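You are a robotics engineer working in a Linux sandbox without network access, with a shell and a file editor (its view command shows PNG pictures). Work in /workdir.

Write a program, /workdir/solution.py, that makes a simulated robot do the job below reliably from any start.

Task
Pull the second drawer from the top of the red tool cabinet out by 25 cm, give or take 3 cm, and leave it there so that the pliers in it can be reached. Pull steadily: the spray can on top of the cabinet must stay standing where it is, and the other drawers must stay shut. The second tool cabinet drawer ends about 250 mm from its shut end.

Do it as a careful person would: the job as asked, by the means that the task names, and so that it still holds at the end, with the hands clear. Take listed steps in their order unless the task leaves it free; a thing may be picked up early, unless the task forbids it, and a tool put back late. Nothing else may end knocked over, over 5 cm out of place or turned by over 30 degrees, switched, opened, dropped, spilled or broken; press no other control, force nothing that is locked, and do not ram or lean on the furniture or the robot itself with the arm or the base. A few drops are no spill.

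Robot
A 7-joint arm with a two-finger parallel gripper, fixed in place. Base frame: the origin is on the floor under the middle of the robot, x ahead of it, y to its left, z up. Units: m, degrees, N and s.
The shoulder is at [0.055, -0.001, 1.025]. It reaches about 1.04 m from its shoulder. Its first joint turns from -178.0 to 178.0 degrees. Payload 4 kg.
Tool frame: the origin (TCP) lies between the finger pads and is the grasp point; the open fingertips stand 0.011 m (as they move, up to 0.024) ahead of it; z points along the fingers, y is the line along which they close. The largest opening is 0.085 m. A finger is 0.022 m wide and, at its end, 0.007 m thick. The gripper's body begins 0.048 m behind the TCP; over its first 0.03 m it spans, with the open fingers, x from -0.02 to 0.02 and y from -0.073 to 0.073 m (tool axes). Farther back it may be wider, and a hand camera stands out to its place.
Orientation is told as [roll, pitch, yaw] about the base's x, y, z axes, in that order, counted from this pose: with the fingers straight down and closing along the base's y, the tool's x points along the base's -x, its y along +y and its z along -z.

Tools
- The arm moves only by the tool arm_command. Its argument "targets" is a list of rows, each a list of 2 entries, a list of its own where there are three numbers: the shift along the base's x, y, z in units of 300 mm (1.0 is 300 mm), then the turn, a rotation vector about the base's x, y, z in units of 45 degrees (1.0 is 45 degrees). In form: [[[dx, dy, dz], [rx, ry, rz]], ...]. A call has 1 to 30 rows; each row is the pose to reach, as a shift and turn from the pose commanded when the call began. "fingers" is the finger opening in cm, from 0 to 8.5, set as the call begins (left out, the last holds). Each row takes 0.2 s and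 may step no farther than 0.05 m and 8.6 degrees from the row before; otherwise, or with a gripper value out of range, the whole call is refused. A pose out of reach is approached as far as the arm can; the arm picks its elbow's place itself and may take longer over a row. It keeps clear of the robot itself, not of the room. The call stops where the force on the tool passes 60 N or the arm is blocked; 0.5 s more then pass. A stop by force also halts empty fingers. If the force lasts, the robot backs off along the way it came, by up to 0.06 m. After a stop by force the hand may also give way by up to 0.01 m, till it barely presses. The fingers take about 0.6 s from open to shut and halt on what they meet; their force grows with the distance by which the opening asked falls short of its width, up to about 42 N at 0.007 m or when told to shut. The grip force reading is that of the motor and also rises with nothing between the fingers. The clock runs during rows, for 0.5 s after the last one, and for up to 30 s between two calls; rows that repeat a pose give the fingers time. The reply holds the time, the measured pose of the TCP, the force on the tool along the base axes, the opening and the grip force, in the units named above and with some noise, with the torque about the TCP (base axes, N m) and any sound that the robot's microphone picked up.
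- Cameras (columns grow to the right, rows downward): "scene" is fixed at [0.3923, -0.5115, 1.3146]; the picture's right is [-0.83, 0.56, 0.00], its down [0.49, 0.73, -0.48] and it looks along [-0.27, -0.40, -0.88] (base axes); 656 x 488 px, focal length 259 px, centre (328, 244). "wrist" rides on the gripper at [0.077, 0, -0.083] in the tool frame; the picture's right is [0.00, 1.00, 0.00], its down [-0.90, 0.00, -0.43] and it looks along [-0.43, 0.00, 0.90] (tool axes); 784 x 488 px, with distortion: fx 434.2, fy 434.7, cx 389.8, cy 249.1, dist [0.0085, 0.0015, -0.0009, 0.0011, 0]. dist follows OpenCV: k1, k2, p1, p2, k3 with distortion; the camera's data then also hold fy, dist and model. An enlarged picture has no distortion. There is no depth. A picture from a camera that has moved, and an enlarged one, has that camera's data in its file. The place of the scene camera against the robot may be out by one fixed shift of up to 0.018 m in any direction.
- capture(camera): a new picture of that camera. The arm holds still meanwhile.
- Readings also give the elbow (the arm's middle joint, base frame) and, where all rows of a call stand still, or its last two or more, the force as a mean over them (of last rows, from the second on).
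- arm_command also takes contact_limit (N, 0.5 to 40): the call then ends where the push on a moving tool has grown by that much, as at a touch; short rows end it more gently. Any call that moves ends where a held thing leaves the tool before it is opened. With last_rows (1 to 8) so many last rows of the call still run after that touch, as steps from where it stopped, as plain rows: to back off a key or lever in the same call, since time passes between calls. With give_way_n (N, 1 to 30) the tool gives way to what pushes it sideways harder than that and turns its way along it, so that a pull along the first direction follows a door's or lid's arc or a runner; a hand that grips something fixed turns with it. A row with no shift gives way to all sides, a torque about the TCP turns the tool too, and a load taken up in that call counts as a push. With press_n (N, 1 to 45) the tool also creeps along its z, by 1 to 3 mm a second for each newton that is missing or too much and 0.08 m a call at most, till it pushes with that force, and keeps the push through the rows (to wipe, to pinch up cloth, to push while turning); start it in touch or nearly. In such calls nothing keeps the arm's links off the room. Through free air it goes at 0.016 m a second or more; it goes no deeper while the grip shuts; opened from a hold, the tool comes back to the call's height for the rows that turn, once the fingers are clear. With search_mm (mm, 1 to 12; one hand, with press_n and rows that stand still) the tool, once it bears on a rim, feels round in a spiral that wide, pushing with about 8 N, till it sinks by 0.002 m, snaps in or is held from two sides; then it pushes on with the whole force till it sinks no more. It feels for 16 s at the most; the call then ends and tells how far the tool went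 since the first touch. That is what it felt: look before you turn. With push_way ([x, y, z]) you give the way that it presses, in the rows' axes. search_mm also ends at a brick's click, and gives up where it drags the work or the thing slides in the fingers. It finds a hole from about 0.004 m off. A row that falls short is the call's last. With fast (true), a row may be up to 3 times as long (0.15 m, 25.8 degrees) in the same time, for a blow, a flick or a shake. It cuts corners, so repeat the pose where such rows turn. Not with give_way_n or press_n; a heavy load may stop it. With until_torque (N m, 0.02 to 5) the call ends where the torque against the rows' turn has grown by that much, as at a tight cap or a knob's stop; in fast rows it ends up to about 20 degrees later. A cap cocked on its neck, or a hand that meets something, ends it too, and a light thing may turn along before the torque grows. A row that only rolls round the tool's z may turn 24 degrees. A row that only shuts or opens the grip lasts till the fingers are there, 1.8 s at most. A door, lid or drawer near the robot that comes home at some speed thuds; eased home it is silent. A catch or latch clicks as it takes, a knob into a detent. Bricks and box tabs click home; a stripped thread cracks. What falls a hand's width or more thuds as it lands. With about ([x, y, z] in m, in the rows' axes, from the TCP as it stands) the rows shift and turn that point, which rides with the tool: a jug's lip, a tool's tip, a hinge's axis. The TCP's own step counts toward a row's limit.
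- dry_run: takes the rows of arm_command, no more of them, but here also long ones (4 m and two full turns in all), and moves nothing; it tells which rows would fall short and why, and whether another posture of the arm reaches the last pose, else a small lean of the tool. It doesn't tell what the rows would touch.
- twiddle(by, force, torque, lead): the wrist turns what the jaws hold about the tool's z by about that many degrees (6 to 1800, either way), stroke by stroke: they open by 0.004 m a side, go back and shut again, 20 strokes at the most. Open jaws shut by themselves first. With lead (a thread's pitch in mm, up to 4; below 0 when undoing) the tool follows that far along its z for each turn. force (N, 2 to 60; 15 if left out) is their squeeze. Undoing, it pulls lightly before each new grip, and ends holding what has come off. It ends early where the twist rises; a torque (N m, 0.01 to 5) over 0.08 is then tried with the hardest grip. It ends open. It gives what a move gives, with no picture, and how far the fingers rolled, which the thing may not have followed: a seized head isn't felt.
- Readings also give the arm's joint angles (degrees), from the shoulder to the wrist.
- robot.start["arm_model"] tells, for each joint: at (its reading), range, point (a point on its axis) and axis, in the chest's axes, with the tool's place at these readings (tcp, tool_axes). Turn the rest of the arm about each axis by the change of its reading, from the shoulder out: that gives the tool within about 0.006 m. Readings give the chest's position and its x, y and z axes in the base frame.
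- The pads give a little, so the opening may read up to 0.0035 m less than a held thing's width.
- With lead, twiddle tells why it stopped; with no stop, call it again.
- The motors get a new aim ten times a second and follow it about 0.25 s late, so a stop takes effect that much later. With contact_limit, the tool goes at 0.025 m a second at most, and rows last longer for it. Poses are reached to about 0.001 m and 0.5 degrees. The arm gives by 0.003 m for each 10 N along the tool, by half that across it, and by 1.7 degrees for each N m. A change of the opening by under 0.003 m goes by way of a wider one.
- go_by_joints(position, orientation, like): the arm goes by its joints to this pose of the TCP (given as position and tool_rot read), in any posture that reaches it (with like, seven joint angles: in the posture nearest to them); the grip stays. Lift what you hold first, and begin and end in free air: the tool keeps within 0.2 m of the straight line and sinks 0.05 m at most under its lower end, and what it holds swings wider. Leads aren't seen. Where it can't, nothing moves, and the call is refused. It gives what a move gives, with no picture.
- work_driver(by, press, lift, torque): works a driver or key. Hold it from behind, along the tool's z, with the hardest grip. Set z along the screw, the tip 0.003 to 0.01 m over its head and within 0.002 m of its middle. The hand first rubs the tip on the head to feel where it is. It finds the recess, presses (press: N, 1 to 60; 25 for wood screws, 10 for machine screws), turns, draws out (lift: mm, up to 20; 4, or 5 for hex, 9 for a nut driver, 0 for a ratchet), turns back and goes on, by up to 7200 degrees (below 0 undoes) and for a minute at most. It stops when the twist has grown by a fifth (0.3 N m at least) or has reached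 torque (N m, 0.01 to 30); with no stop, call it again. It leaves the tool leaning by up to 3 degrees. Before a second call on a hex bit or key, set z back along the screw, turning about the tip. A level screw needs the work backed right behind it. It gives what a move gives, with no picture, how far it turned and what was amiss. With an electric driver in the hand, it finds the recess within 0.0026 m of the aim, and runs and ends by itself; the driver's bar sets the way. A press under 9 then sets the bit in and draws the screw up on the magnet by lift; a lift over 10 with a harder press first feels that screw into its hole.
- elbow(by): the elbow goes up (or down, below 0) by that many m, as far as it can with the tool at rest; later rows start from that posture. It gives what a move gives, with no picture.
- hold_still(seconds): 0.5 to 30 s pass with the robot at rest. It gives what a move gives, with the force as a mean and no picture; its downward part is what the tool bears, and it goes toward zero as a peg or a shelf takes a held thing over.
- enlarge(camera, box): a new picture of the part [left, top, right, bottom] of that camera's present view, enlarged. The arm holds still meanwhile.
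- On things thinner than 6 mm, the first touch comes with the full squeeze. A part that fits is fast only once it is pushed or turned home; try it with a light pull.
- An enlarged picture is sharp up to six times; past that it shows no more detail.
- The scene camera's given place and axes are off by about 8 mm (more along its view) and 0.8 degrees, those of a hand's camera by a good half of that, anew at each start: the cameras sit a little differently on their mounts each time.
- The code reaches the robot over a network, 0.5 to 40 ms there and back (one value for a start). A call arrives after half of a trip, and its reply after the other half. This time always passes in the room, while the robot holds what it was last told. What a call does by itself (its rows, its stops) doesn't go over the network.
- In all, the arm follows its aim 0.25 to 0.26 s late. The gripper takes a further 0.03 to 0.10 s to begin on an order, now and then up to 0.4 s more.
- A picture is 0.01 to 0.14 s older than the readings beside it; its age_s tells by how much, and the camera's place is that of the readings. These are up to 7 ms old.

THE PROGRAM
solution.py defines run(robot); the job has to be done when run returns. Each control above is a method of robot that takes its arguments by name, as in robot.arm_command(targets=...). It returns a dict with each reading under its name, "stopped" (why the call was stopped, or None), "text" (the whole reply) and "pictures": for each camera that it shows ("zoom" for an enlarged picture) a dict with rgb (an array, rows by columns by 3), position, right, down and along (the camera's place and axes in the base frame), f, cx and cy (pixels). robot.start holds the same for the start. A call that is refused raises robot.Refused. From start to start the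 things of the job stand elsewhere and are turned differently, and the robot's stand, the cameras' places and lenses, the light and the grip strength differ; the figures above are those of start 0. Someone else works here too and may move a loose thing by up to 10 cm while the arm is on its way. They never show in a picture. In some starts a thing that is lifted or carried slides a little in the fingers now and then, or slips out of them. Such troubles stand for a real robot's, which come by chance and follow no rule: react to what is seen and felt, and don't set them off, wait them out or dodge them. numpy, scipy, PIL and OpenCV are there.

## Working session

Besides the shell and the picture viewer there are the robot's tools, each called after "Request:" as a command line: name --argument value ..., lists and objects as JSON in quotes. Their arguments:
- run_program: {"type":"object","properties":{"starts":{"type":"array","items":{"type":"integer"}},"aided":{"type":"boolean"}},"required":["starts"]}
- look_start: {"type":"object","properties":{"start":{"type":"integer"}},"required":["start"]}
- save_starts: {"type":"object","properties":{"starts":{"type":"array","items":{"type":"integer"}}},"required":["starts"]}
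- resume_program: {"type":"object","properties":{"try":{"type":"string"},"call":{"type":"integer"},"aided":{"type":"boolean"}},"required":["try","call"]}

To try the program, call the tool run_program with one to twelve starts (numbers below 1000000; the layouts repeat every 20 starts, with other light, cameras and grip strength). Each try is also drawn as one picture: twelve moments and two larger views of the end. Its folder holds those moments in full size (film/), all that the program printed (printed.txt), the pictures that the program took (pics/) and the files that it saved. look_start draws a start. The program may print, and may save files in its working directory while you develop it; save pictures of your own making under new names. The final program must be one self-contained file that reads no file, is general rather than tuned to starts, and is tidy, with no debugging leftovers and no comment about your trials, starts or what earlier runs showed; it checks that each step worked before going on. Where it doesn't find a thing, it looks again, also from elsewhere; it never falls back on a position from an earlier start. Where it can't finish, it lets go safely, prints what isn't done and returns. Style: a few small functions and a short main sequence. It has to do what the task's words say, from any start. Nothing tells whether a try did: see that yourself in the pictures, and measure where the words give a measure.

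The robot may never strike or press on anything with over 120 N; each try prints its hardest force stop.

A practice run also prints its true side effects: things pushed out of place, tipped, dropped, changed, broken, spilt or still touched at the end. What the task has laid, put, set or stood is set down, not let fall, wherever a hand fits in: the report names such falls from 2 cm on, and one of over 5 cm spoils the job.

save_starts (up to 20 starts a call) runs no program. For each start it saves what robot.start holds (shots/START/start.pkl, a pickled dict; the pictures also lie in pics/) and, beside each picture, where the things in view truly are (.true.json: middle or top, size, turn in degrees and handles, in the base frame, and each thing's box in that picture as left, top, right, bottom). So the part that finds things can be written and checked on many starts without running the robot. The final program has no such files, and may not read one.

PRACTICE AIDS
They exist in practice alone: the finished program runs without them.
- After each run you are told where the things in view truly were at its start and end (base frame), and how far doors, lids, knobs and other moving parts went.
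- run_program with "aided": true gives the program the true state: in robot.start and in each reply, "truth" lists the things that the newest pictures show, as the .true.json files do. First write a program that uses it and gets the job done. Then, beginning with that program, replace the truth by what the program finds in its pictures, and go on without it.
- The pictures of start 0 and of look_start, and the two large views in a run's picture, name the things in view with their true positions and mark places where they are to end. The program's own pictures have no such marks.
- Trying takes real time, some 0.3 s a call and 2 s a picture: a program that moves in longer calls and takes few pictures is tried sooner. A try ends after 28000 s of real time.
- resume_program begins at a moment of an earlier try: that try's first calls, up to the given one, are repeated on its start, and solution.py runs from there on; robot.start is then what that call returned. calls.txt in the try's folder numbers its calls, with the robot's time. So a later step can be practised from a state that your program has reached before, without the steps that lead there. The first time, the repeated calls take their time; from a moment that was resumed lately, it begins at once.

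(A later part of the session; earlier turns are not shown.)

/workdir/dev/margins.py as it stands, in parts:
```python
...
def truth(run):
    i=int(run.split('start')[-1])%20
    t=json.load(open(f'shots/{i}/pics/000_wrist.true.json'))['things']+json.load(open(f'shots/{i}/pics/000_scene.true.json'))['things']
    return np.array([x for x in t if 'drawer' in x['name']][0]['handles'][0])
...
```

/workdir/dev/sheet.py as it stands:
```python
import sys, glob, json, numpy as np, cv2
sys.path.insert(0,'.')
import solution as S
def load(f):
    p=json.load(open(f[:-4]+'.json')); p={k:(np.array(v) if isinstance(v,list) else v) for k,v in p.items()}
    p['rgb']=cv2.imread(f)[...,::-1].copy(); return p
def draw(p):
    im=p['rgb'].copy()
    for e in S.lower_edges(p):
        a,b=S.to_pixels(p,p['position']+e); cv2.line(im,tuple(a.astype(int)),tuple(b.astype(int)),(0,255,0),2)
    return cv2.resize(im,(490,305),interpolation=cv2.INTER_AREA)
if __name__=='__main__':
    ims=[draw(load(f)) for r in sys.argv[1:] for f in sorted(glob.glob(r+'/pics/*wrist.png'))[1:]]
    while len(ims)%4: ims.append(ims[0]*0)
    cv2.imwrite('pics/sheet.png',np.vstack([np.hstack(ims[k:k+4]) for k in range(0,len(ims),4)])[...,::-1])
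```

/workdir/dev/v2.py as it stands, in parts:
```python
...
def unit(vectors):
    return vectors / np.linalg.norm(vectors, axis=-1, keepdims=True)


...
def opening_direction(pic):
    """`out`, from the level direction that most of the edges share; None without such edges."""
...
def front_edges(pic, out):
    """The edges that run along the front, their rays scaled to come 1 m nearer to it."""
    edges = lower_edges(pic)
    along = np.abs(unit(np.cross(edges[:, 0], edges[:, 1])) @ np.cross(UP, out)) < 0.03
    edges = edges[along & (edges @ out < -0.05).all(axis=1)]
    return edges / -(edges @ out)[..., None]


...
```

```bash
cd /workdir && python3 -c "
import pickle,json,numpy as np
for s in range(20):
    d=pickle.load(open(f'shots/{s}/start.pkl','rb'))
    print(s,d['position'],d['tool_rot'],d['joint angles'],d.get('chest position'))
d=pickle.load(open('shots/0/start.pkl','rb'))
print(d.keys()); print(d['arm_model'])
"; for r in runs/00[679]*; do echo $r $(wc -l < $r/calls.txt); done
```

```text
0 [0.1482, -0.4355, 1.0234] [0.0, 0.0, 0.0] [-77.6, 19.7, 1.6, 86.5, -0.6, 73.8, -100.8] [-0.0001, 0.0002, 1.0248]
1 [0.2397, -0.3925, 1.0182] [0.0, 0.0, 0.0] [-65.2, 18.3, 0.6, 89.6, -0.2, 72.1, -114.3] [0.0001, 0.0002, 1.0249]
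2 [0.0392, -0.4487, 1.0904] [0.0, 0.0, 0.0] [-81.3, 18.8, 17.0, 75.9, -5.5, 86.0, -82.2] [0.0001, 0.0001, 1.0248]
3 [-0.1202, -0.4437, 1.034] [-0.1, -0.1, 0.0] [-98.1, 24.5, 22.2, 78.7, -9.3, 78.6, -59.7] [0.0, 0.0, 1.0249]
4 [-0.032, -0.3747, 1.0859] [0.0, 0.0, 0.0] [-103.9, 10.2, 0.1, 87.7, 0.0, 82.1, -76.0] [-0.0, -0.0, 1.0248]
5 [0.1681, -0.428, 0.9944] [0.0, 0.0, 0.0] [-75.6, 20.7, 0.6, 90.7, -0.2, 68.6, -103.8] [0.0001, 0.0003, 1.0248]
6 [0.1592, -0.4313, 1.0318] [0.0, 0.0, 0.0] [-77.1, 19.2, 0.1, 85.6, -0.1, 75.1, -102.7] [0.0002, -0.0001, 1.0249]
7 [0.1991, -0.4143, 1.0139] [0.0, 0.0, 0.0] [-70.9, 19.2, 0.9, 89.1, -0.3, 71.7, -108.1] [-0.0001, -0.0002, 1.0249]
8 [0.4724, -0.3239, 1.0205] [0.0, 0.0, 0.0] [-26.4, 31.3, 21.2, 70.2, -11.0, 80.5, -133.4] [0.0, 0.0002, 1.0247]
9 [-0.1541, -0.3431, 1.078] [0.0, 0.0, 0.0] [-121.7, 12.8, 0.6, 85.8, -0.1, 81.3, -57.7] [-0.0, 0.0001, 1.0248]
10 [0.4239, -0.3092, 1.037] [0.0, 0.0, 0.0] [-28.2, 24.1, 19.1, 78.4, -7.8, 78.8, -132.7] [-0.0001, 0.0, 1.0248]
11 [0.115, -0.4452, 1.0293] [0.0, 0.0, 0.0] [-82.5, 20.1, 0.8, 84.8, -0.3, 75.1, -96.6] [-0.0001, -0.0002, 1.0248]
12 [0.1605, -0.431, 1.0516] [-0.1, 0.0, 0.0] [-77.0, 18.6, 0.1, 82.9, 0.0, 78.4, -102.9] [0.0001, -0.0002, 1.0248]
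13 [0.4466, -0.3025, 1.0329] [0.0, 0.0, 0.0] [-25.2, 26.1, 21.0, 76.1, -9.2, 79.4, -134.1] [-0.0001, -0.0, 1.0248]
14 [-0.0304, -0.4588, 1.0184] [0.0, 0.0, 0.0] [-101.1, 23.0, 0.4, 82.5, -0.2, 74.5, -78.6] [0.0002, 0.0001, 1.0249]
15 [0.0537, -0.4567, 1.0048] [0.0, 0.0, 0.0] [-90.8, 22.2, 0.2, 86.4, -0.1, 71.4, -89.0] [-0.0001, 0.0, 1.0248]
16 [0.4198, -0.1873, 1.0677] [0.0, 0.0, 0.0] [-3.0, 14.0, 32.2, 88.1, -7.5, 80.0, -144.3] [0.0001, -0.0001, 1.025]
17 [0.0432, -0.4602, 1.0631] [0.0, 0.0, 0.0] [-76.2, 21.3, 24.3, 78.2, -8.7, 82.3, -79.9] [-0.0001, -0.0001, 1.0248]
18 [0.2373, -0.3939, 1.0516] [0.0, 0.0, 0.0] [-65.7, 17.2, 0.3, 84.9, -0.1, 77.9, -114.0] [0.0002, -0.0, 1.0247]
19 [-0.1308, -0.3528, 1.0893] [0.0, 0.0, 0.0] [-118.1, 12.2, 0.7, 84.6, -0.2, 83.2, -61.2] [-0.0001, 0.0001, 1.0249]
dict_keys(['stopped', 'text', 't', 'position', 'tool_rot', 'wrist_force', 'moment', 'grip_width', 'gripper_force', 'joint angles', 'elbow', 'chest position', 'chest axes', 'pictures', 'arm_model'])
{'at': [-77.59, 19.73, 1.58, 86.5, -0.55, 73.79, -100.77], 'range': [[-175.0, 175.0], [-126.0, 126.0], [-175.0, 175.0], [2.0, 145.0], [-175.0, 175.0], [-117.0, 117.0], [-175.0, 175.0]], 'point': [[0.06, 0.0, -0.1284], [0.0547, -0.0012, 0.0], [0.0638, -0.0719, 0.198], [0.0853, -0.14, 0.396], [0.1289, -0.3354, 0.3377], [0.1481, -0.4353, 0.3082], [0.1483, -0.4353, 0.1407]], 'axis': [[0.0, 0.0, 1.0], [0.9766, 0.2149, 0.0], [-0.0725, 0.3296, -0.9413], [0.9818, 0.1895, -0.0093], [-0.1794, 0.9433, 0.2793], [0.9824, 0.1868, 0.0], [0.0, 0.0, 1.0]], 'slides': [False, False, False, False, False, False, False], 'tcp': [0.1483, -0.4353, -0.0013], 'tool_axes': [[-1.0, 0.0, 0.0], [0.0, 1.0, 0.0], [0.0, 0.0, -1.0]]}
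runs/006_start0 32
runs/006_start15 26
runs/006_start8 38
runs/006_start9 26
runs/007_start101 38
runs/007_start102 32
runs/007_start103 32
runs/007_start104 32
runs/007_start105 38
runs/007_start106 32
runs/007_start107 32
runs/007_start110 38
runs/007_start113 32
runs/007_start116 32
runs/007_start118 32
runs/007_start119 26
runs/009_start13514 32
runs/009_start24617 38
runs/009_start35708 38
runs/009_start46809 38
runs/009_start5200 26
runs/009_start57915 62
runs/009_start68003 26
runs/009_start7311 32
runs/009_start79104 32
runs/009_start81213 26
runs/009_start92316 32
runs/009_start9412 44
```

```bash
cd /workdir && cp dev/v2.py solution.py && python3 dev/sheet.py runs/010_start57915 && cat runs/010_start57915/calls.txt | head -30
```

```text
1 1.0 s hold_still
2 1.0 s capture
3 2.4 s arm_command
4 3.4 s hold_still
5 3.4 s capture
6 5.9 s arm_command
7 6.9 s hold_still
8 6.9 s capture
9 8.4 s arm_command
10 9.4 s hold_still
11 9.4 s capture
12 12.8 s arm_command
13 13.8 s hold_still
14 13.8 s capture
15 15.2 s arm_command
16 16.2 s hold_still
17 16.2 s capture
18 21.1 s arm_command
19 22.1 s hold_still
20 22.1 s capture
21 23.1 s arm_command
22 24.1 s hold_still
23 24.1 s capture
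24 25.1 s arm_command
25 26.1 s hold_still
26 26.1 s capture
27 27.0 s arm_command
28 28.0 s hold_still
29 28.0 s capture
30 29.3 s arm_command
```

View /workdir/pics/sheet.png

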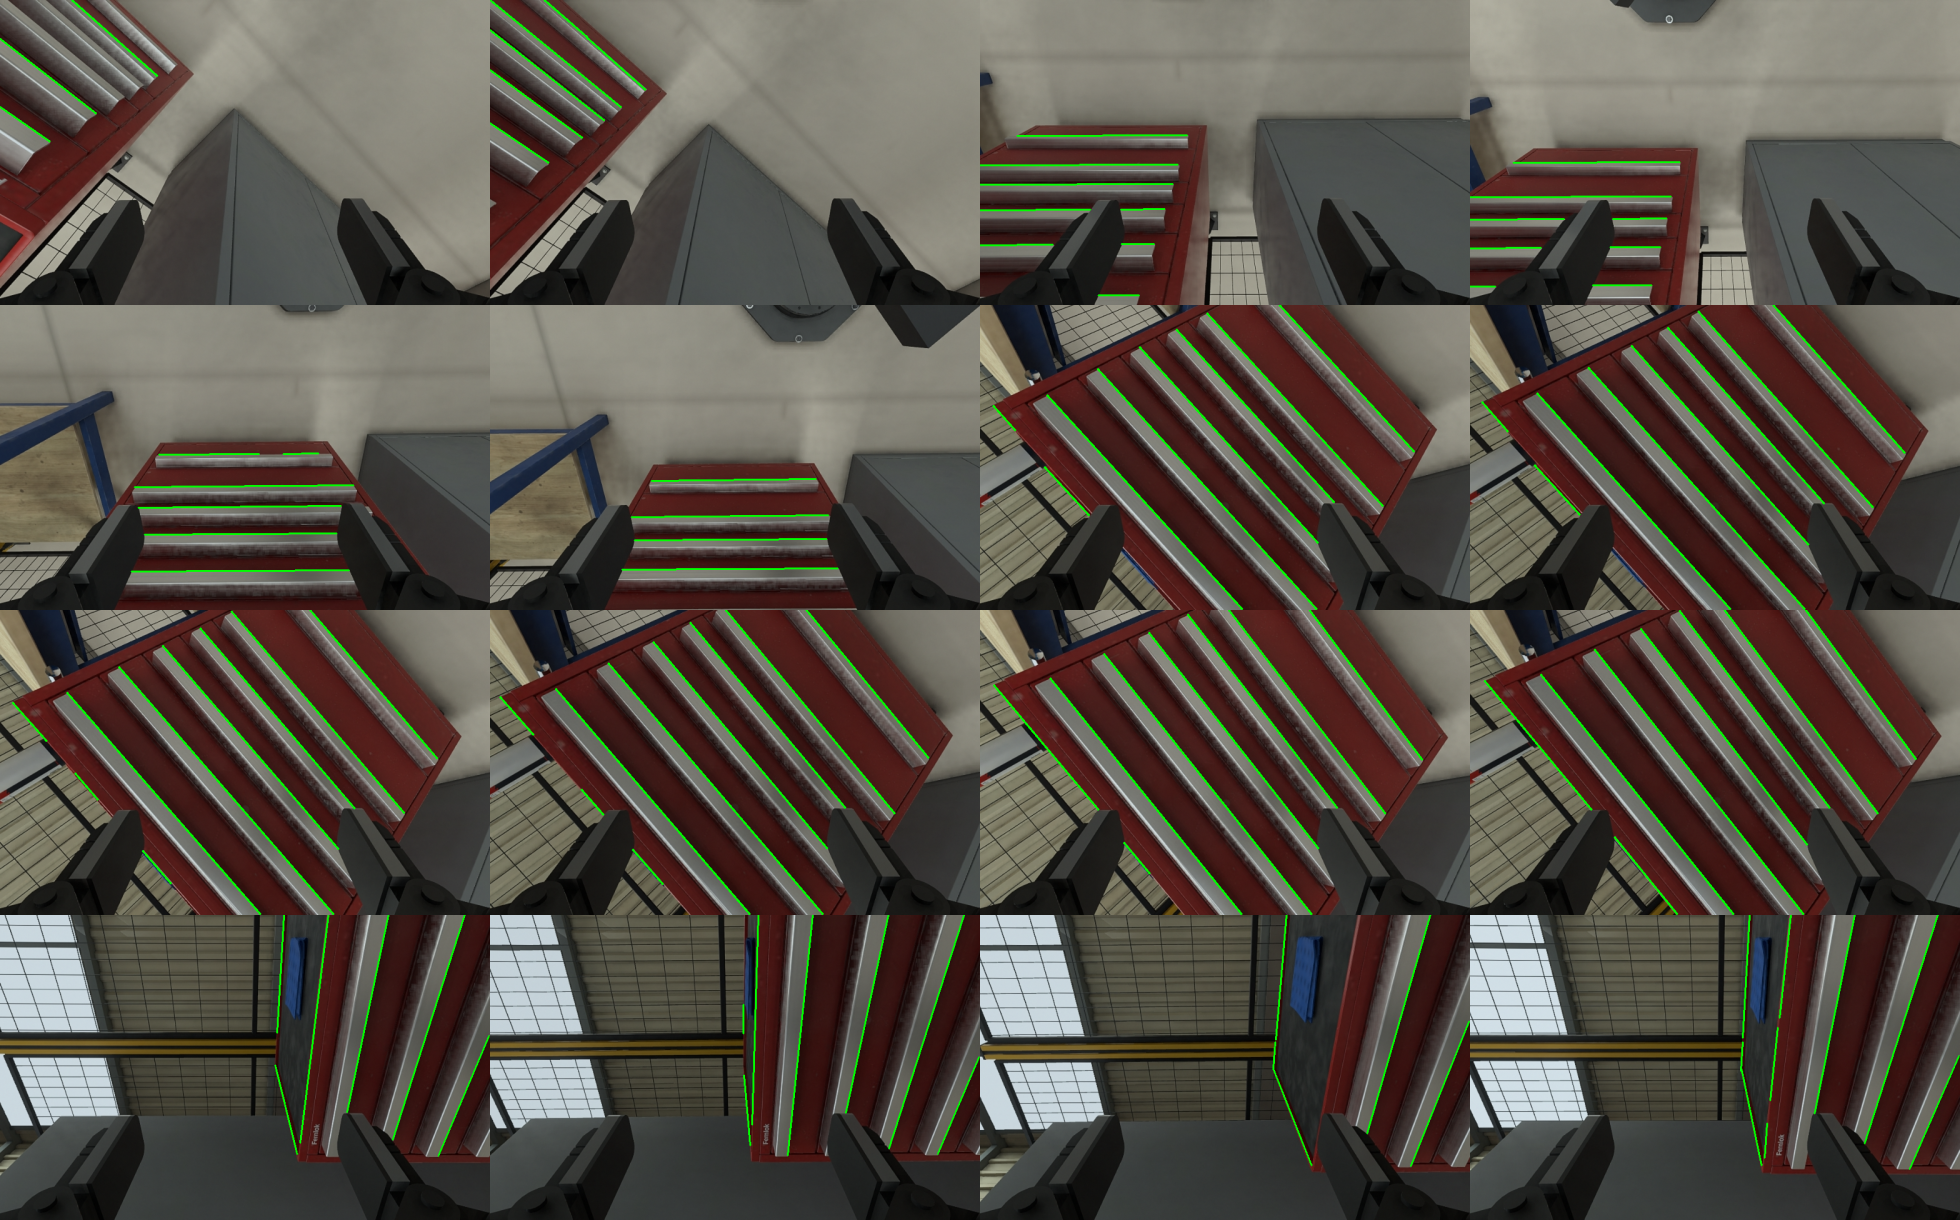

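Request:
save_starts --starts '[1000,1001,1002,1003,1004,1005,1006,1007,1008,1009,1010,1011,1012,1013,1014,1015,1016,1017,1018,1019]'

```text
shots/1000: start.pkl, pics/000_scene.true.json, pics/000_wrist.true.json
shots/1001: start.pkl, pics/000_scene.true.json, pics/000_wrist.true.json
shots/1002: start.pkl, pics/000_scene.true.json, pics/000_wrist.true.json
shots/1003: start.pkl, pics/000_scene.true.json, pics/000_wrist.true.json
shots/1004: start.pkl, pics/000_scene.true.json, pics/000_wrist.true.json
shots/1005: start.pkl, pics/000_scene.true.json, pics/000_wrist.true.json
shots/1006: start.pkl, pics/000_scene.true.json, pics/000_wrist.true.json
shots/1007: start.pkl, pics/000_scene.true.json, pics/000_wrist.true.json
shots/1008: start.pkl, pics/000_scene.true.json, pics/000_wrist.true.json
shots/1009: start.pkl, pics/000_scene.true.json, pics/000_wrist.true.json
shots/1010: start.pkl, pics/000_scene.true.json, pics/000_wrist.true.json
shots/1011: start.pkl, pics/000_scene.true.json, pics/000_wrist.true.json
shots/1012: start.pkl, pics/000_scene.true.json, pics/000_wrist.true.json
shots/1013: start.pkl, pics/000_scene.true.json, pics/000_wrist.true.json
shots/1014: start.pkl, pics/000_scene.true.json, pics/000_wrist.true.json
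shots/1015: start.pkl, pics/000_scene.true.json, pics/000_wrist.true.json
shots/1016: start.pkl, pics/000_scene.true.json, pics/000_wrist.true.json
shots/1017: start.pkl, pics/000_scene.true.json, pics/000_wrist.true.json
shots/1018: start.pkl, pics/000_scene.true.json, pics/000_wrist.true.json
shots/1019: start.pkl, pics/000_scene.true.json, pics/000_wrist.true.json
```

Request:
save_starts --starts '[1020,1021,1022,1023,1024,1025,1026,1027,1028,1029,1030,1031,1032,1033,1034,1035,1036,1037,1038,1039]'

```text
shots/1020: start.pkl, pics/000_scene.true.json, pics/000_wrist.true.json
shots/1021: start.pkl, pics/000_scene.true.json, pics/000_wrist.true.json
shots/1022: start.pkl, pics/000_scene.true.json, pics/000_wrist.true.json
shots/1023: start.pkl, pics/000_scene.true.json, pics/000_wrist.true.json
shots/1024: start.pkl, pics/000_scene.true.json, pics/000_wrist.true.json
shots/1025: start.pkl, pics/000_scene.true.json, pics/000_wrist.true.json
shots/1026: start.pkl, pics/000_scene.true.json, pics/000_wrist.true.json
shots/1027: start.pkl, pics/000_scene.true.json, pics/000_wrist.true.json
shots/1028: start.pkl, pics/000_scene.true.json, pics/000_wrist.true.json
shots/1029: start.pkl, pics/000_scene.true.json, pics/000_wrist.true.json
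shots/1030: start.pkl, pics/000_scene.true.json, pics/000_wrist.true.json
shots/1031: start.pkl, pics/000_scene.true.json, pics/000_wrist.true.json
shots/1032: start.pkl, pics/000_scene.true.json, pics/000_wrist.true.json
shots/1033: start.pkl, pics/000_scene.true.json, pics/000_wrist.true.json
shots/1034: start.pkl, pics/000_scene.true.json, pics/000_wrist.true.json
shots/1035: start.pkl, pics/000_scene.true.json, pics/000_wrist.true.json
shots/1036: start.pkl, pics/000_scene.true.json, pics/000_wrist.true.json
shots/1037: start.pkl, pics/000_scene.true.json, pics/000_wrist.true.json
shots/1038: start.pkl, pics/000_scene.true.json, pics/000_wrist.true.json
shots/1039: start.pkl, pics/000_scene.true.json, pics/000_wrist.true.json
```

Request:
save_starts --starts '[1040,1041,1042,1043,1044,1045,1046,1047,1048,1049,1050,1051,1052,1053,1054,1055,1056,1057,1058,1059]'

```text
shots/1040: start.pkl, pics/000_scene.true.json, pics/000_wrist.true.json
shots/1041: start.pkl, pics/000_scene.true.json, pics/000_wrist.true.json
shots/1042: start.pkl, pics/000_scene.true.json, pics/000_wrist.true.json
shots/1043: start.pkl, pics/000_scene.true.json, pics/000_wrist.true.json
shots/1044: start.pkl, pics/000_scene.true.json, pics/000_wrist.true.json
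shots/1045: start.pkl, pics/000_scene.true.json, pics/000_wrist.true.json
shots/1046: start.pkl, pics/000_scene.true.json, pics/000_wrist.true.json
shots/1047: start.pkl, pics/000_scene.true.json, pics/000_wrist.true.json
shots/1048: start.pkl, pics/000_scene.true.json, pics/000_wrist.true.json
shots/1049: start.pkl, pics/000_scene.true.json, pics/000_wrist.true.json
shots/1050: start.pkl, pics/000_scene.true.json, pics/000_wrist.true.json
shots/1051: start.pkl, pics/000_scene.true.json, pics/000_wrist.true.json
shots/1052: start.pkl, pics/000_scene.true.json, pics/000_wrist.true.json
shots/1053: start.pkl, pics/000_scene.true.json, pics/000_wrist.true.json
shots/1054: start.pkl, pics/000_scene.true.json, pics/000_wrist.true.json
shots/1055: start.pkl, pics/000_scene.true.json, pics/000_wrist.true.json
shots/1056: start.pkl, pics/000_scene.true.json, pics/000_wrist.true.json
shots/1057: start.pkl, pics/000_scene.true.json, pics/000_wrist.true.json
shots/1058: start.pkl, pics/000_scene.true.json, pics/000_wrist.true.json
shots/1059: start.pkl, pics/000_scene.true.json, pics/000_wrist.true.json
```

Request:
save_starts --starts '[1060,1061,1062,1063,1064,1065,1066,1067,1068,1069,1070,1071,1072,1073,1074,1075,1076,1077,1078,1079]'

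```text
shots/1060: start.pkl, pics/000_scene.true.json, pics/000_wrist.true.json
shots/1061: start.pkl, pics/000_scene.true.json, pics/000_wrist.true.json
shots/1062: start.pkl, pics/000_scene.true.json, pics/000_wrist.true.json
shots/1063: start.pkl, pics/000_scene.true.json, pics/000_wrist.true.json
shots/1064: start.pkl, pics/000_scene.true.json, pics/000_wrist.true.json
shots/1065: start.pkl, pics/000_scene.true.json, pics/000_wrist.true.json
shots/1066: start.pkl, pics/000_scene.true.json, pics/000_wrist.true.json
shots/1067: start.pkl, pics/000_scene.true.json, pics/000_wrist.true.json
shots/1068: start.pkl, pics/000_scene.true.json, pics/000_wrist.true.json
shots/1069: start.pkl, pics/000_scene.true.json, pics/000_wrist.true.json
shots/1070: start.pkl, pics/000_scene.true.json, pics/000_wrist.true.json
shots/1071: start.pkl, pics/000_scene.true.json, pics/000_wrist.true.json
shots/1072: start.pkl, pics/000_scene.true.json, pics/000_wrist.true.json
shots/1073: start.pkl, pics/000_scene.true.json, pics/000_wrist.true.json
shots/1074: start.pkl, pics/000_scene.true.json, pics/000_wrist.true.json
shots/1075: start.pkl, pics/000_scene.true.json, pics/000_wrist.true.json
shots/1076: start.pkl, pics/000_scene.true.json, pics/000_wrist.true.json
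shots/1077: start.pkl, pics/000_scene.true.json, pics/000_wrist.true.json
shots/1078: start.pkl, pics/000_scene.true.json, pics/000_wrist.true.json
shots/1079: start.pkl, pics/000_scene.true.json, pics/000_wrist.true.json
```

```bash
cd /workdir && cat > dev/starts.py <<'E'
import sys; sys.path.insert(0,'dev')
from margins import *
import pickle
rows=[]
for s in list(range(20))+list(range(1000,1080)):
    d=pickle.load(open(f'shots/{s}/start.pkl','rb'))
    t=json.load(open(f'shots/{s}/pics/000_wrist.true.json'))['things']+json.load(open(f'shots/{s}/pics/000_scene.true.json'))['things']
    h=np.array([x for x in t if 'drawer' in x['name']][0]['handles'][0])
    p=np.array(d['position']); sh=np.array([0.055,0,0])
    w=d['pictures']['wrist']; out=S.opening_direction(w)
    e=S.front_edges(w,out) if out is not None else np.zeros((0,2,3))
    ends=S.unit(e)@u if len(e) else np.zeros(1)
    so=S.opening_direction(d['pictures']['scene'])
    yaw=lambda o: np.nan if o is None else np.degrees(np.arctan2(o[1],o[0]))-135
    rows.append(((p-h)@u,f"{s:5d} u{(p-h)@u:+.2f} s{(p-h)@n:+.2f} z{p[2]:.2f} r{np.hypot(*(p-sh)[:2]):.2f} rback{np.hypot(*(p+.1*n-sh)[:2]):.2f} base u{(sh-h)@u:+.2f} s{(sh-h)@n:.2f} j {np.round(d['joint angles']).astype(int).tolist()} yaw{yaw(out):+.1f} n{len(e)} ends {ends.min():+.2f} {ends.max():+.2f} scene{yaw(so):+.1f} h{np.round(h-truth(f'start{s}'),3).tolist()}"))
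for r in sorted(rows): print(r[1])
E
python3 dev/starts.py
```

```text
 1004 u-0.48 s+0.18 z1.03 r0.50 rback0.40 base u-0.39 s0.67 j [-17, 27, 29, 76, -13, 80, -134] yaw+0.2 n3 ends +0.17 +0.43 scene-0.2 h[0.0, 0.0, 0.0]
    8 u-0.46 s+0.14 z1.02 r0.53 rback0.43 base u-0.39 s0.67 j [-26, 31, 21, 70, -11, 80, -133] yaw+0.2 n2 ends +0.18 +0.40 scene+0.4 h[0.0, 0.0, 0.0]
   13 u-0.45 s+0.18 z1.03 r0.49 rback0.40 base u-0.39 s0.67 j [-25, 26, 21, 76, -9, 79, -134] yaw+0.1 n4 ends +0.13 +0.43 scene+nan h[0.0, 0.0, 0.0]
 1034 u-0.44 s+0.20 z1.07 r0.48 rback0.38 base u-0.34 s0.67 j [-17, 24, 27, 75, -10, 84, -137] yaw+0.2 n3 ends +0.14 +0.44 scene+0.3 h[0.0, 0.0, 0.0]
   10 u-0.43 s+0.24 z1.04 r0.48 rback0.38 base u-0.39 s0.72 j [-28, 24, 19, 78, -8, 79, -133] yaw+0.1 n3 ends +0.14 +0.47 scene+0.1 h[0.0, 0.0, 0.0]
 1041 u-0.43 s+0.24 z1.06 r0.49 rback0.40 base u-0.29 s0.72 j [-8, 27, 35, 73, -15, 84, -138] yaw+0.4 n6 ends +0.10 +0.47 scene-0.3 h[0.0, 0.0, 0.0]
 1007 u-0.43 s+0.27 z1.10 r0.41 rback0.32 base u-0.34 s0.67 j [-13, 13, 27, 82, -6, 86, -140] yaw+0.2 n6 ends +0.09 +0.47 scene-0.3 h[0.0, 0.0, 0.0]
 1018 u-0.41 s+0.17 z1.05 r0.50 rback0.40 base u-0.34 s0.67 j [-21, 27, 27, 72, -12, 84, -133] yaw+0.4 n3 ends +0.12 +0.40 scene-0.4 h[0.0, 0.0, 0.0]
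   16 u-0.41 s+0.28 z1.07 r0.41 rback0.32 base u-0.29 s0.67 j [-3, 14, 32, 88, -8, 80, -144] yaw+0.2 n6 ends +0.09 +0.45 scene-0.5 h[0.0, 0.0, 0.0]
 1046 u-0.40 s+0.18 z1.05 r0.50 rback0.40 base u-0.29 s0.67 j [-14, 27, 31, 73, -14, 84, -136] yaw-0.4 n5 ends +0.06 +0.45 scene-0.4 h[0.0, 0.0, 0.0]
 1025 u-0.39 s+0.25 z0.99 r0.42 rback0.32 base u-0.39 s0.67 j [-45, 17, 2, 95, 0, 67, -134] yaw+0.3 n4 ends +0.05 +0.45 scene+nan h[0.0, 0.0, 0.0]
 1020 u-0.36 s+0.21 z1.00 r0.41 rback0.31 base u-0.39 s0.62 j [-48, 15, 1, 97, 0, 68, -130] yaw-0.1 n5 ends +0.03 +0.46 scene+0.5 h[0.0, 0.0, 0.0]
 1076 u-0.36 s+0.17 z1.03 r0.50 rback0.40 base u-0.29 s0.67 j [-23, 27, 24, 76, -11, 80, -133] yaw+0.2 n6 ends +0.02 +0.45 scene+0.5 h[0.0, 0.0, 0.0]
 1079 u-0.34 s+0.17 z0.99 r0.45 rback0.36 base u-0.39 s0.62 j [-51, 22, 2, 89, -1, 69, -128] yaw-0.1 n5 ends -0.03 +0.43 scene-0.6 h[0.0, 0.0, 0.0]
 1028 u-0.33 s+0.25 z1.01 r0.42 rback0.33 base u-0.39 s0.67 j [-53, 17, 0, 93, 0, 70, -126] yaw+0.1 n6 ends -0.04 +0.46 scene+0.3 h[0.0, 0.0, 0.0]
 1029 u-0.31 s+0.24 z1.04 r0.44 rback0.34 base u-0.39 s0.67 j [-56, 18, 0, 86, 0, 75, -124] yaw+0.0 n6 ends -0.08 +0.47 scene+0.0 h[0.0, 0.0, 0.0]
 1032 u-0.31 s+0.23 z1.10 r0.39 rback0.29 base u-0.34 s0.62 j [-49, 10, 1, 85, 0, 85, -130] yaw+0.1 n4 ends -0.08 +0.44 scene+0.4 h[0.0, 0.0, 0.0]
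 1066 u-0.30 s+0.24 z1.07 r0.43 rback0.33 base u-0.29 s0.67 j [-42, 15, 3, 84, -1, 81, -135] yaw+0.2 n6 ends -0.08 +0.46 scene-0.8 h[0.0, 0.0, 0.0]
 1051 u-0.30 s+0.20 z1.08 r0.43 rback0.33 base u-0.39 s0.62 j [-58, 16, 0, 81, 0, 83, -122] yaw-0.8 n6 ends -0.10 +0.45 scene+0.5 h[0.0, 0.0, 0.0]
 1024 u-0.30 s+0.25 z1.05 r0.43 rback0.33 base u-0.39 s0.67 j [-58, 16, 0, 86, 0, 78, -122] yaw+0.0 n6 ends -0.09 +0.47 scene+nan h[0.0, 0.0, 0.0]
 1027 u-0.29 s+0.25 z1.09 r0.42 rback0.33 base u-0.34 s0.67 j [-52, 15, 2, 82, 0, 83, -126] yaw+0.1 n5 ends -0.09 +0.46 scene-0.3 h[0.0, 0.0, 0.0]
 1045 u-0.28 s+0.25 z1.00 r0.43 rback0.33 base u-0.39 s0.67 j [-60, 19, 0, 93, 0, 69, -120] yaw+0.5 n8 ends -0.14 +0.45 scene-0.2 h[0.0, 0.0, 0.0]
 1056 u-0.27 s+0.26 z1.10 r0.41 rback0.31 base u-0.29 s0.67 j [-46, 12, 2, 83, 0, 85, -132] yaw-0.3 n5 ends -0.12 +0.46 scene+0.1 h[0.0, 0.0, 0.0]
 1074 u-0.26 s+0.25 z1.07 r0.43 rback0.33 base u-0.34 s0.67 j [-56, 16, 1, 83, 0, 81, -123] yaw+0.1 n9 ends -0.20 +0.47 scene+0.5 h[0.0, 0.0, 0.0]
 1043 u-0.23 s+0.25 z1.08 r0.43 rback0.33 base u-0.34 s0.67 j [-60, 16, 0, 81, 0, 83, -119] yaw+0.0 n6 ends -0.22 +0.46 scene+1.2 h[0.0, 0.0, 0.0]
 1042 u-0.23 s+0.20 z1.03 r0.43 rback0.34 base u-0.34 s0.62 j [-56, 18, 6, 88, -2, 75, -118] yaw-0.2 n6 ends -0.32 +0.44 scene-1.2 h[0.0, 0.0, 0.0]
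 1063 u-0.22 s+0.25 z1.09 r0.43 rback0.34 base u-0.34 s0.67 j [-46, 16, 22, 80, -6, 85, -113] yaw+0.2 n9 ends -0.27 +0.47 scene+0.0 h[0.0, 0.0, 0.0]
 1017 u-0.22 s+0.26 z1.02 r0.43 rback0.34 base u-0.34 s0.67 j [-60, 18, 3, 90, -1, 72, -117] yaw+0.1 n6 ends -0.25 +0.46 scene+nan h[0.0, 0.0, 0.0]
 1038 u-0.22 s+0.26 z1.09 r0.43 rback0.34 base u-0.34 s0.67 j [-46, 16, 22, 80, -6, 86, -112] yaw+0.0 n6 ends -0.26 +0.46 scene+0.0 h[0.0, 0.0, 0.0]
 1008 u-0.22 s+0.27 z0.99 r0.44 rback0.35 base u-0.39 s0.67 j [-68, 20, 1, 92, 0, 68, -111] yaw+0.3 n6 ends -0.25 +0.45 scene+2.0 h[0.0, 0.0, 0.0]
 1035 u-0.22 s+0.20 z1.07 r0.43 rback0.33 base u-0.29 s0.62 j [-55, 16, 1, 83, 0, 81, -124] yaw+0.0 n5 ends -0.34 +0.44 scene-0.5 h[0.0, 0.0, 0.0]
 1064 u-0.21 s+0.27 z1.06 r0.44 rback0.35 base u-0.39 s0.67 j [-70, 18, 1, 83, 0, 79, -109] yaw+0.2 n6 ends -0.26 +0.46 scene+1.1 h[0.0, 0.0, 0.0]
 1061 u-0.20 s+0.33 z1.08 r0.40 rback0.30 base u-0.29 s0.72 j [-56, 12, 2, 87, 0, 81, -121] yaw-0.1 n7 ends -0.23 +0.45 scene+0.4 h[0.0, 0.0, 0.0]
   18 u-0.19 s+0.26 z1.05 r0.43 rback0.34 base u-0.34 s0.67 j [-66, 17, 0, 85, 0, 78, -114] yaw-0.5 n7 ends -0.32 +0.46 scene-0.4 h[0.0, 0.0, 0.0]
 1014 u-0.18 s+0.35 z1.09 r0.36 rback0.27 base u-0.34 s0.67 j [-71, 6, 1, 92, 0, 82, -107] yaw-0.2 n6 ends -0.23 +0.42 scene+0.4 h[0.0, 0.0, 0.0]
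 1023 u-0.18 s+0.26 z1.06 r0.44 rback0.34 base u-0.34 s0.67 j [-67, 17, 0, 83, 0, 80, -112] yaw+0.4 n10 ends -0.39 +0.47 scene+0.1 h[0.0, 0.0, 0.0]
 1033 u-0.17 s+0.29 z1.00 r0.44 rback0.35 base u-0.39 s0.67 j [-75, 20, 2, 91, -1, 69, -104] yaw+0.7 n7 ends -0.29 +0.44 scene-0.6 h[0.0, 0.0, 0.0]
    5 u-0.17 s+0.29 z0.99 r0.44 rback0.36 base u-0.39 s0.67 j [-76, 21, 1, 91, 0, 69, -104] yaw-0.1 n7 ends -0.38 +0.44 scene+1.2 h[0.0, 0.0, 0.0]
 1050 u-0.16 s+0.34 z1.05 r0.44 rback0.36 base u-0.39 s0.72 j [-76, 18, 0, 83, 0, 79, -104] yaw+0.1 n8 ends -0.32 +0.42 scene-0.9 h[0.0, 0.0, 0.0]
 1040 u-0.16 s+0.24 z1.04 r0.44 rback0.36 base u-0.39 s0.62 j [-77, 19, 1, 85, 0, 76, -102] yaw+0.1 n7 ends -0.39 +0.47 scene-0.2 h[0.0, 0.0, 0.0]
    7 u-0.15 s+0.27 z1.01 r0.44 rback0.35 base u-0.34 s0.67 j [-71, 19, 1, 89, 0, 72, -108] yaw-0.1 n9 ends -0.41 +0.44 scene+1.7 h[0.0, 0.0, 0.0]
 1060 u-0.15 s+0.28 z1.04 r0.42 rback0.34 base u-0.39 s0.62 j [-81, 16, 0, 90, 0, 74, -99] yaw+0.2 n9 ends -0.40 +0.45 scene+0.7 h[0.0, 0.0, 0.0]
    0 u-0.15 s+0.25 z1.02 r0.45 rback0.37 base u-0.39 s0.62 j [-78, 20, 2, 86, -1, 74, -101] yaw-0.1 n7 ends -0.42 +0.47 scene+0.2 h[0.0, 0.0, 0.0]
    1 u-0.14 s+0.31 z1.02 r0.43 rback0.34 base u-0.29 s0.72 j [-65, 18, 1, 90, 0, 72, -114] yaw+0.1 n9 ends -0.39 +0.41 scene+nan h[0.0, 0.0, 0.0]
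 1054 u-0.14 s+0.28 z1.05 r0.44 rback0.35 base u-0.34 s0.67 j [-72, 18, 1, 84, 0, 77, -107] yaw+0.5 n9 ends -0.42 +0.46 scene+0.2 h[0.0, 0.0, 0.0]
 1000 u-0.14 s+0.22 z1.03 r0.47 rback0.39 base u-0.39 s0.62 j [-77, 23, 1, 81, 0, 76, -102] yaw-0.4 n8 ends -0.46 +0.45 scene+0.1 h[0.0, 0.0, 0.0]
 1002 u-0.12 s+0.23 z1.06 r0.44 rback0.36 base u-0.34 s0.62 j [-74, 18, 0, 82, 0, 80, -105] yaw+0.3 n8 ends -0.46 +0.45 scene+nan h[0.0, 0.0, 0.0]
   11 u-0.12 s+0.26 z1.03 r0.45 rback0.37 base u-0.39 s0.62 j [-82, 20, 1, 85, 0, 75, -97] yaw+0.0 n9 ends -0.45 +0.45 scene+0.6 h[0.0, 0.0, 0.0]
 1044 u-0.12 s+0.41 z1.08 r0.37 rback0.31 base u-0.39 s0.67 j [-91, 9, 2, 90, 0, 81, -87] yaw+0.3 n8 ends -0.37 +0.37 scene+nan h[0.0, 0.0, 0.0]
 1053 u-0.11 s+0.30 z1.02 r0.46 rback0.38 base u-0.39 s0.67 j [-82, 22, 0, 84, 0, 74, -98] yaw-0.1 n7 ends -0.43 +0.42 scene+1.2 h[0.0, 0.0, 0.0]
 1037 u-0.11 s+0.29 z1.01 r0.44 rback0.36 base u-0.34 s0.67 j [-75, 20, 2, 88, -1, 72, -103] yaw-0.4 n7 ends -0.44 +0.43 scene+0.3 h[0.0, 0.0, 0.0]
   12 u-0.11 s+0.24 z1.05 r0.44 rback0.36 base u-0.34 s0.62 j [-77, 19, 0, 83, 0, 78, -103] yaw-0.2 n8 ends -0.48 +0.45 scene+0.0 h[0.0, 0.0, 0.0]
 1065 u-0.11 s+0.36 z1.01 r0.42 rback0.35 base u-0.39 s0.67 j [-87, 17, 2, 94, 0, 69, -91] yaw+0.1 n7 ends -0.40 +0.37 scene+0.0 h[0.0, 0.0, 0.0]
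 1006 u-0.11 s+0.27 z1.01 r0.44 rback0.35 base u-0.29 s0.67 j [-70, 19, 1, 89, 0, 72, -109] yaw+0.4 n8 ends -0.47 +0.44 scene-0.1 h[0.0, 0.0, 0.0]
 1052 u-0.10 s+0.25 z1.00 r0.44 rback0.36 base u-0.34 s0.62 j [-77, 20, 1, 90, 0, 70, -102] yaw-0.4 n7 ends -0.50 +0.45 scene-0.6 h[0.0, 0.0, 0.0]
 1016 u-0.10 s+0.27 z1.00 r0.44 rback0.35 base u-0.29 s0.67 j [-71, 20, 1, 91, 0, 70, -108] yaw-0.6 n8 ends -0.45 +0.44 scene+0.9 h[0.0, 0.0, 0.0]
 1036 u-0.10 s+0.36 z1.09 r0.36 rback0.28 base u-0.29 s0.67 j [-78, 6, 0, 91, 0, 82, -102] yaw+0.4 n8 ends -0.40 +0.41 scene-0.4 h[0.0, 0.0, 0.0]
 1047 u-0.09 s+0.30 z1.00 r0.45 rback0.37 base u-0.34 s0.67 j [-79, 21, 1, 90, 0, 69, -100] yaw+0.3 n8 ends -0.45 +0.42 scene+nan h[0.0, 0.0, 0.0]
 1005 u-0.08 s+0.45 z1.06 r0.38 rback0.33 base u-0.39 s0.67 j [-99, 10, 2, 93, 0, 77, -79] yaw+0.3 n7 ends -0.38 +0.33 scene+nan h[0.0, 0.0, 0.0]
 1068 u-0.07 s+0.45 z1.06 r0.38 rback0.34 base u-0.39 s0.67 j [-100, 10, 2, 92, 0, 78, -78] yaw+0.3 n8 ends -0.37 +0.34 scene-0.1 h[0.0, 0.0, 0.0]
 1071 u-0.07 s+0.40 z1.08 r0.38 rback0.34 base u-0.39 s0.62 j [-100, 10, 2, 89, 0, 81, -78] yaw-0.2 n8 ends -0.40 +0.37 scene+0.0 h[0.0, 0.0, 0.0]
 1049 u-0.07 s+0.33 z1.06 r0.46 rback0.40 base u-0.39 s0.67 j [-77, 21, 18, 79, -7, 81, -85] yaw-0.5 n8 ends -0.45 +0.40 scene+0.3 h[0.0, 0.0, 0.0]
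 1073 u-0.07 s+0.32 z1.02 r0.47 rback0.40 base u-0.39 s0.67 j [-88, 23, 1, 81, 0, 76, -91] yaw+0.7 n7 ends -0.45 +0.41 scene-90.0 h[0.0, 0.0, 0.0]
 1069 u-0.06 s+0.46 z1.09 r0.38 rback0.34 base u-0.39 s0.67 j [-104, 10, 0, 87, 0, 83, -76] yaw-0.2 n8 ends -0.37 +0.34 scene+nan h[0.0, 0.0, 0.0]
    4 u-0.06 s+0.47 z1.09 r0.38 rback0.34 base u-0.39 s0.67 j [-104, 10, 0, 88, 0, 82, -76] yaw+0.0 n7 ends -0.37 +0.34 scene+1.4 h[0.0, 0.0, 0.0]
 1003 u-0.06 s+0.42 z1.07 r0.38 rback0.32 base u-0.34 s0.67 j [-93, 9, 2, 92, 0, 78, -86] yaw+0.2 n7 ends -0.40 +0.35 scene-0.1 h[0.0, 0.0, 0.0]
 1009 u-0.06 s+0.47 z1.09 r0.39 rback0.34 base u-0.39 s0.67 j [-105, 10, 0, 87, 0, 82, -75] yaw+0.0 n7 ends -0.37 +0.33 scene+0.3 h[0.0, 0.0, 0.0]
    6 u-0.06 s+0.29 z1.03 r0.44 rback0.36 base u-0.29 s0.67 j [-77, 19, 0, 86, 0, 75, -103] yaw+0.2 n7 ends -0.48 +0.41 scene+0.0 h[0.0, 0.0, 0.0]
 1021 u-0.05 s+0.34 z1.05 r0.44 rback0.36 base u-0.29 s0.72 j [-77, 19, 1, 84, 0, 78, -102] yaw+0.0 n7 ends -0.45 +0.38 scene+0.0 h[0.0, 0.0, 0.0]
 1072 u-0.04 s+0.38 z1.07 r0.38 rback0.33 base u-0.34 s0.62 j [-96, 10, 1, 91, 0, 80, -82] yaw-0.2 n8 ends -0.44 +0.34 scene+1.2 h[0.0, 0.0, 0.0]
 1077 u-0.04 s+0.37 z1.06 r0.43 rback0.36 base u-0.34 s0.67 j [-91, 16, 0, 84, 0, 80, -89] yaw+0.1 n9 ends -0.46 +0.35 scene-1.3 h[0.0, 0.0, 0.0]
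 1013 u-0.03 s+0.38 z1.01 r0.46 rback0.41 base u-0.39 s0.67 j [-97, 23, 0, 84, 0, 73, -83] yaw-0.2 n7 ends -0.46 +0.35 scene+0.7 h[0.0, 0.0, 0.0]
    2 u-0.01 s+0.31 z1.09 r0.45 rback0.39 base u-0.34 s0.62 j [-81, 19, 17, 76, -6, 86, -82] yaw+0.1 n10 ends -0.55 +0.34 scene-0.3 h[0.0, 0.0, 0.0]
   19 u-0.01 s+0.50 z1.09 r0.40 rback0.38 base u-0.39 s0.62 j [-118, 12, 1, 85, 0, 83, -61] yaw+0.0 n8 ends -0.41 +0.29 scene+0.9 h[0.0, 0.0, 0.0]
   17 u-0.01 s+0.35 z1.06 r0.46 rback0.40 base u-0.34 s0.67 j [-76, 21, 24, 78, -9, 82, -80] yaw+0.1 n8 ends -0.50 +0.34 scene+0.8 h[0.0, 0.0, 0.0]
 1031 u-0.00 s+0.40 z1.01 r0.44 rback0.40 base u-0.39 s0.62 j [-106, 20, 0, 88, 0, 72, -73] yaw-0.6 n7 ends -0.47 +0.31 scene+0.7 h[0.0, 0.0, 0.0]
 1070 u-0.00 s+0.62 z1.08 r0.40 rback0.39 base u-0.39 s0.72 j [-120, 13, 2, 85, 0, 82, -58] yaw+0.3 n6 ends -0.38 +0.24 scene-0.2 h[0.0, 0.0, 0.0]
    9 u+0.00 s+0.57 z1.08 r0.40 rback0.39 base u-0.39 s0.67 j [-122, 13, 1, 86, 0, 81, -58] yaw+0.5 n6 ends -0.38 +0.26 scene-0.6 h[0.0, 0.0, 0.0]
 1039 u+0.01 s+0.55 z1.04 r0.41 rback0.40 base u-0.39 s0.62 j [-125, 14, 1, 91, 0, 75, -54] yaw+0.3 n6 ends -0.41 +0.26 scene+1.6 h[0.0, 0.0, 0.0]
 1059 u+0.02 s+0.58 z1.06 r0.41 rback0.41 base u-0.39 s0.62 j [-130, 14, 0, 87, 0, 79, -50] yaw+0.3 n6 ends -0.40 +0.24 scene+nan h[0.0, 0.0, 0.0]
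 1022 u+0.02 s+0.46 z1.09 r0.39 rback0.36 base u-0.34 s0.62 j [-112, 11, 0, 86, 0, 83, -68] yaw+0.8 n8 ends -0.47 +0.28 scene-0.6 h[0.0, 0.0, 0.0]
 1011 u+0.02 s+0.33 z0.99 r0.50 rback0.45 base u-0.39 s0.62 j [-88, 29, 20, 79, -10, 74, -71] yaw+0.2 n7 ends -0.53 +0.32 scene+0.1 h[0.0, 0.0, 0.0]
 1019 u+0.02 s+0.39 z1.03 r0.47 rback0.43 base u-0.39 s0.62 j [-97, 23, 14, 80, -6, 78, -69] yaw-0.4 n8 ends -0.51 +0.30 scene-1.4 h[0.0, 0.0, 0.0]
 1010 u+0.03 s+0.49 z1.03 r0.47 rback0.43 base u-0.39 s0.72 j [-97, 24, 15, 80, -6, 77, -67] yaw-0.2 n6 ends -0.44 +0.25 scene+nan h[0.0, -0.001, 0.0]
   15 u+0.03 s+0.30 z1.00 r0.46 rback0.39 base u-0.29 s0.62 j [-91, 22, 0, 86, 0, 71, -89] yaw+0.2 n7 ends -0.59 +0.34 scene+nan h[0.0, 0.0, 0.0]
 1058 u+0.04 s+0.55 z1.05 r0.40 rback0.38 base u-0.34 s0.67 j [-116, 13, 2, 90, 0, 77, -62] yaw+0.3 n7 ends -0.43 +0.22 scene+0.2 h[0.0, 0.0, 0.0]
 1048 u+0.04 s+0.54 z1.03 r0.45 rback0.43 base u-0.39 s0.67 j [-118, 20, 0, 84, 0, 75, -61] yaw+0.3 n6 ends -0.42 +0.23 scene+nan h[0.0, 0.0, 0.0]
 1057 u+0.04 s+0.45 z0.99 r0.44 rback0.40 base u-0.34 s0.67 j [-106, 21, 0, 91, 0, 68, -74] yaw-1.0 n6 ends -0.47 +0.26 scene+nan h[0.0, 0.0, 0.0]
   14 u+0.05 s+0.40 z1.02 r0.47 rback0.42 base u-0.34 s0.67 j [-101, 23, 0, 82, 0, 74, -79] yaw-0.1 n8 ends -0.51 +0.27 scene-0.1 h[0.0, 0.0, 0.0]
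 1012 u+0.05 s+0.51 z1.07 r0.40 rback0.39 base u-0.34 s0.62 j [-119, 13, 2, 88, 0, 80, -59] yaw-0.2 n8 ends -0.45 +0.22 scene+2.1 h[0.0, 0.0, 0.0]
 1055 u+0.05 s+0.31 z1.05 r0.46 rback0.40 base u-0.29 s0.62 j [-78, 22, 24, 80, -9, 80, -78] yaw-0.2 n7 ends -0.59 +0.31 scene+nan h[0.0, 0.0, 0.0]
 1015 u+0.06 s+0.44 z1.08 r0.39 rback0.36 base u-0.29 s0.62 j [-109, 11, 0, 88, 0, 81, -71] yaw-0.4 n8 ends -0.49 +0.24 scene+nan h[0.0, 0.0, 0.0]
 1078 u+0.06 s+0.60 z1.09 r0.40 rback0.40 base u-0.34 s0.67 j [-125, 13, 0, 83, 0, 84, -54] yaw-0.3 n7 ends -0.43 +0.20 scene+nan h[0.0, 0.0, 0.0]
 1062 u+0.06 s+0.55 z1.07 r0.41 rback0.40 base u-0.34 s0.62 j [-126, 14, 0, 87, 0, 80, -54] yaw+0.2 n7 ends -0.45 +0.20 scene+nan h[0.0, 0.0, 0.0]
 1030 u+0.07 s+0.58 z1.01 r0.48 rback0.46 base u-0.39 s0.72 j [-118, 26, 0, 80, 0, 74, -62] yaw-0.3 n5 ends -0.45 +0.19 scene+1.9 h[0.0, -0.001, 0.0]
 1075 u+0.08 s+0.47 z1.10 r0.39 rback0.37 base u-0.29 s0.62 j [-112, 11, 3, 84, -1, 84, -65] yaw+0.0 n9 ends -0.49 +0.21 scene-0.2 h[0.0, 0.0, 0.0]
 1026 u+0.10 s+0.56 z1.09 r0.40 rback0.38 base u-0.29 s0.67 j [-119, 12, 1, 85, 0, 83, -60] yaw+0.2 n7 ends -0.47 +0.17 scene+nan h[0.0, 0.0, 0.0]
    3 u+0.10 s+0.48 z1.03 r0.48 rback0.45 base u-0.34 s0.67 j [-98, 24, 22, 79, -9, 79, -60] yaw+0.5 n8 ends -0.51 +0.18 scene+nan h[0.0, 0.0, 0.0]
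 1001 u+0.13 s+0.58 z1.05 r0.44 rback0.42 base u-0.29 s0.72 j [-117, 19, 1, 82, 0, 78, -62] yaw-0.1 n6 ends -0.47 +0.14 scene+nan h[0.0, 0.0, 0.0]
 1067 u+0.14 s+0.57 z1.02 r0.49 rback0.48 base u-0.34 s0.67 j [-113, 26, 19, 79, -8, 76, -48] yaw+0.3 n6 ends -0.49 +0.13 scene+nan h[0.0, 0.0, 0.0]
```

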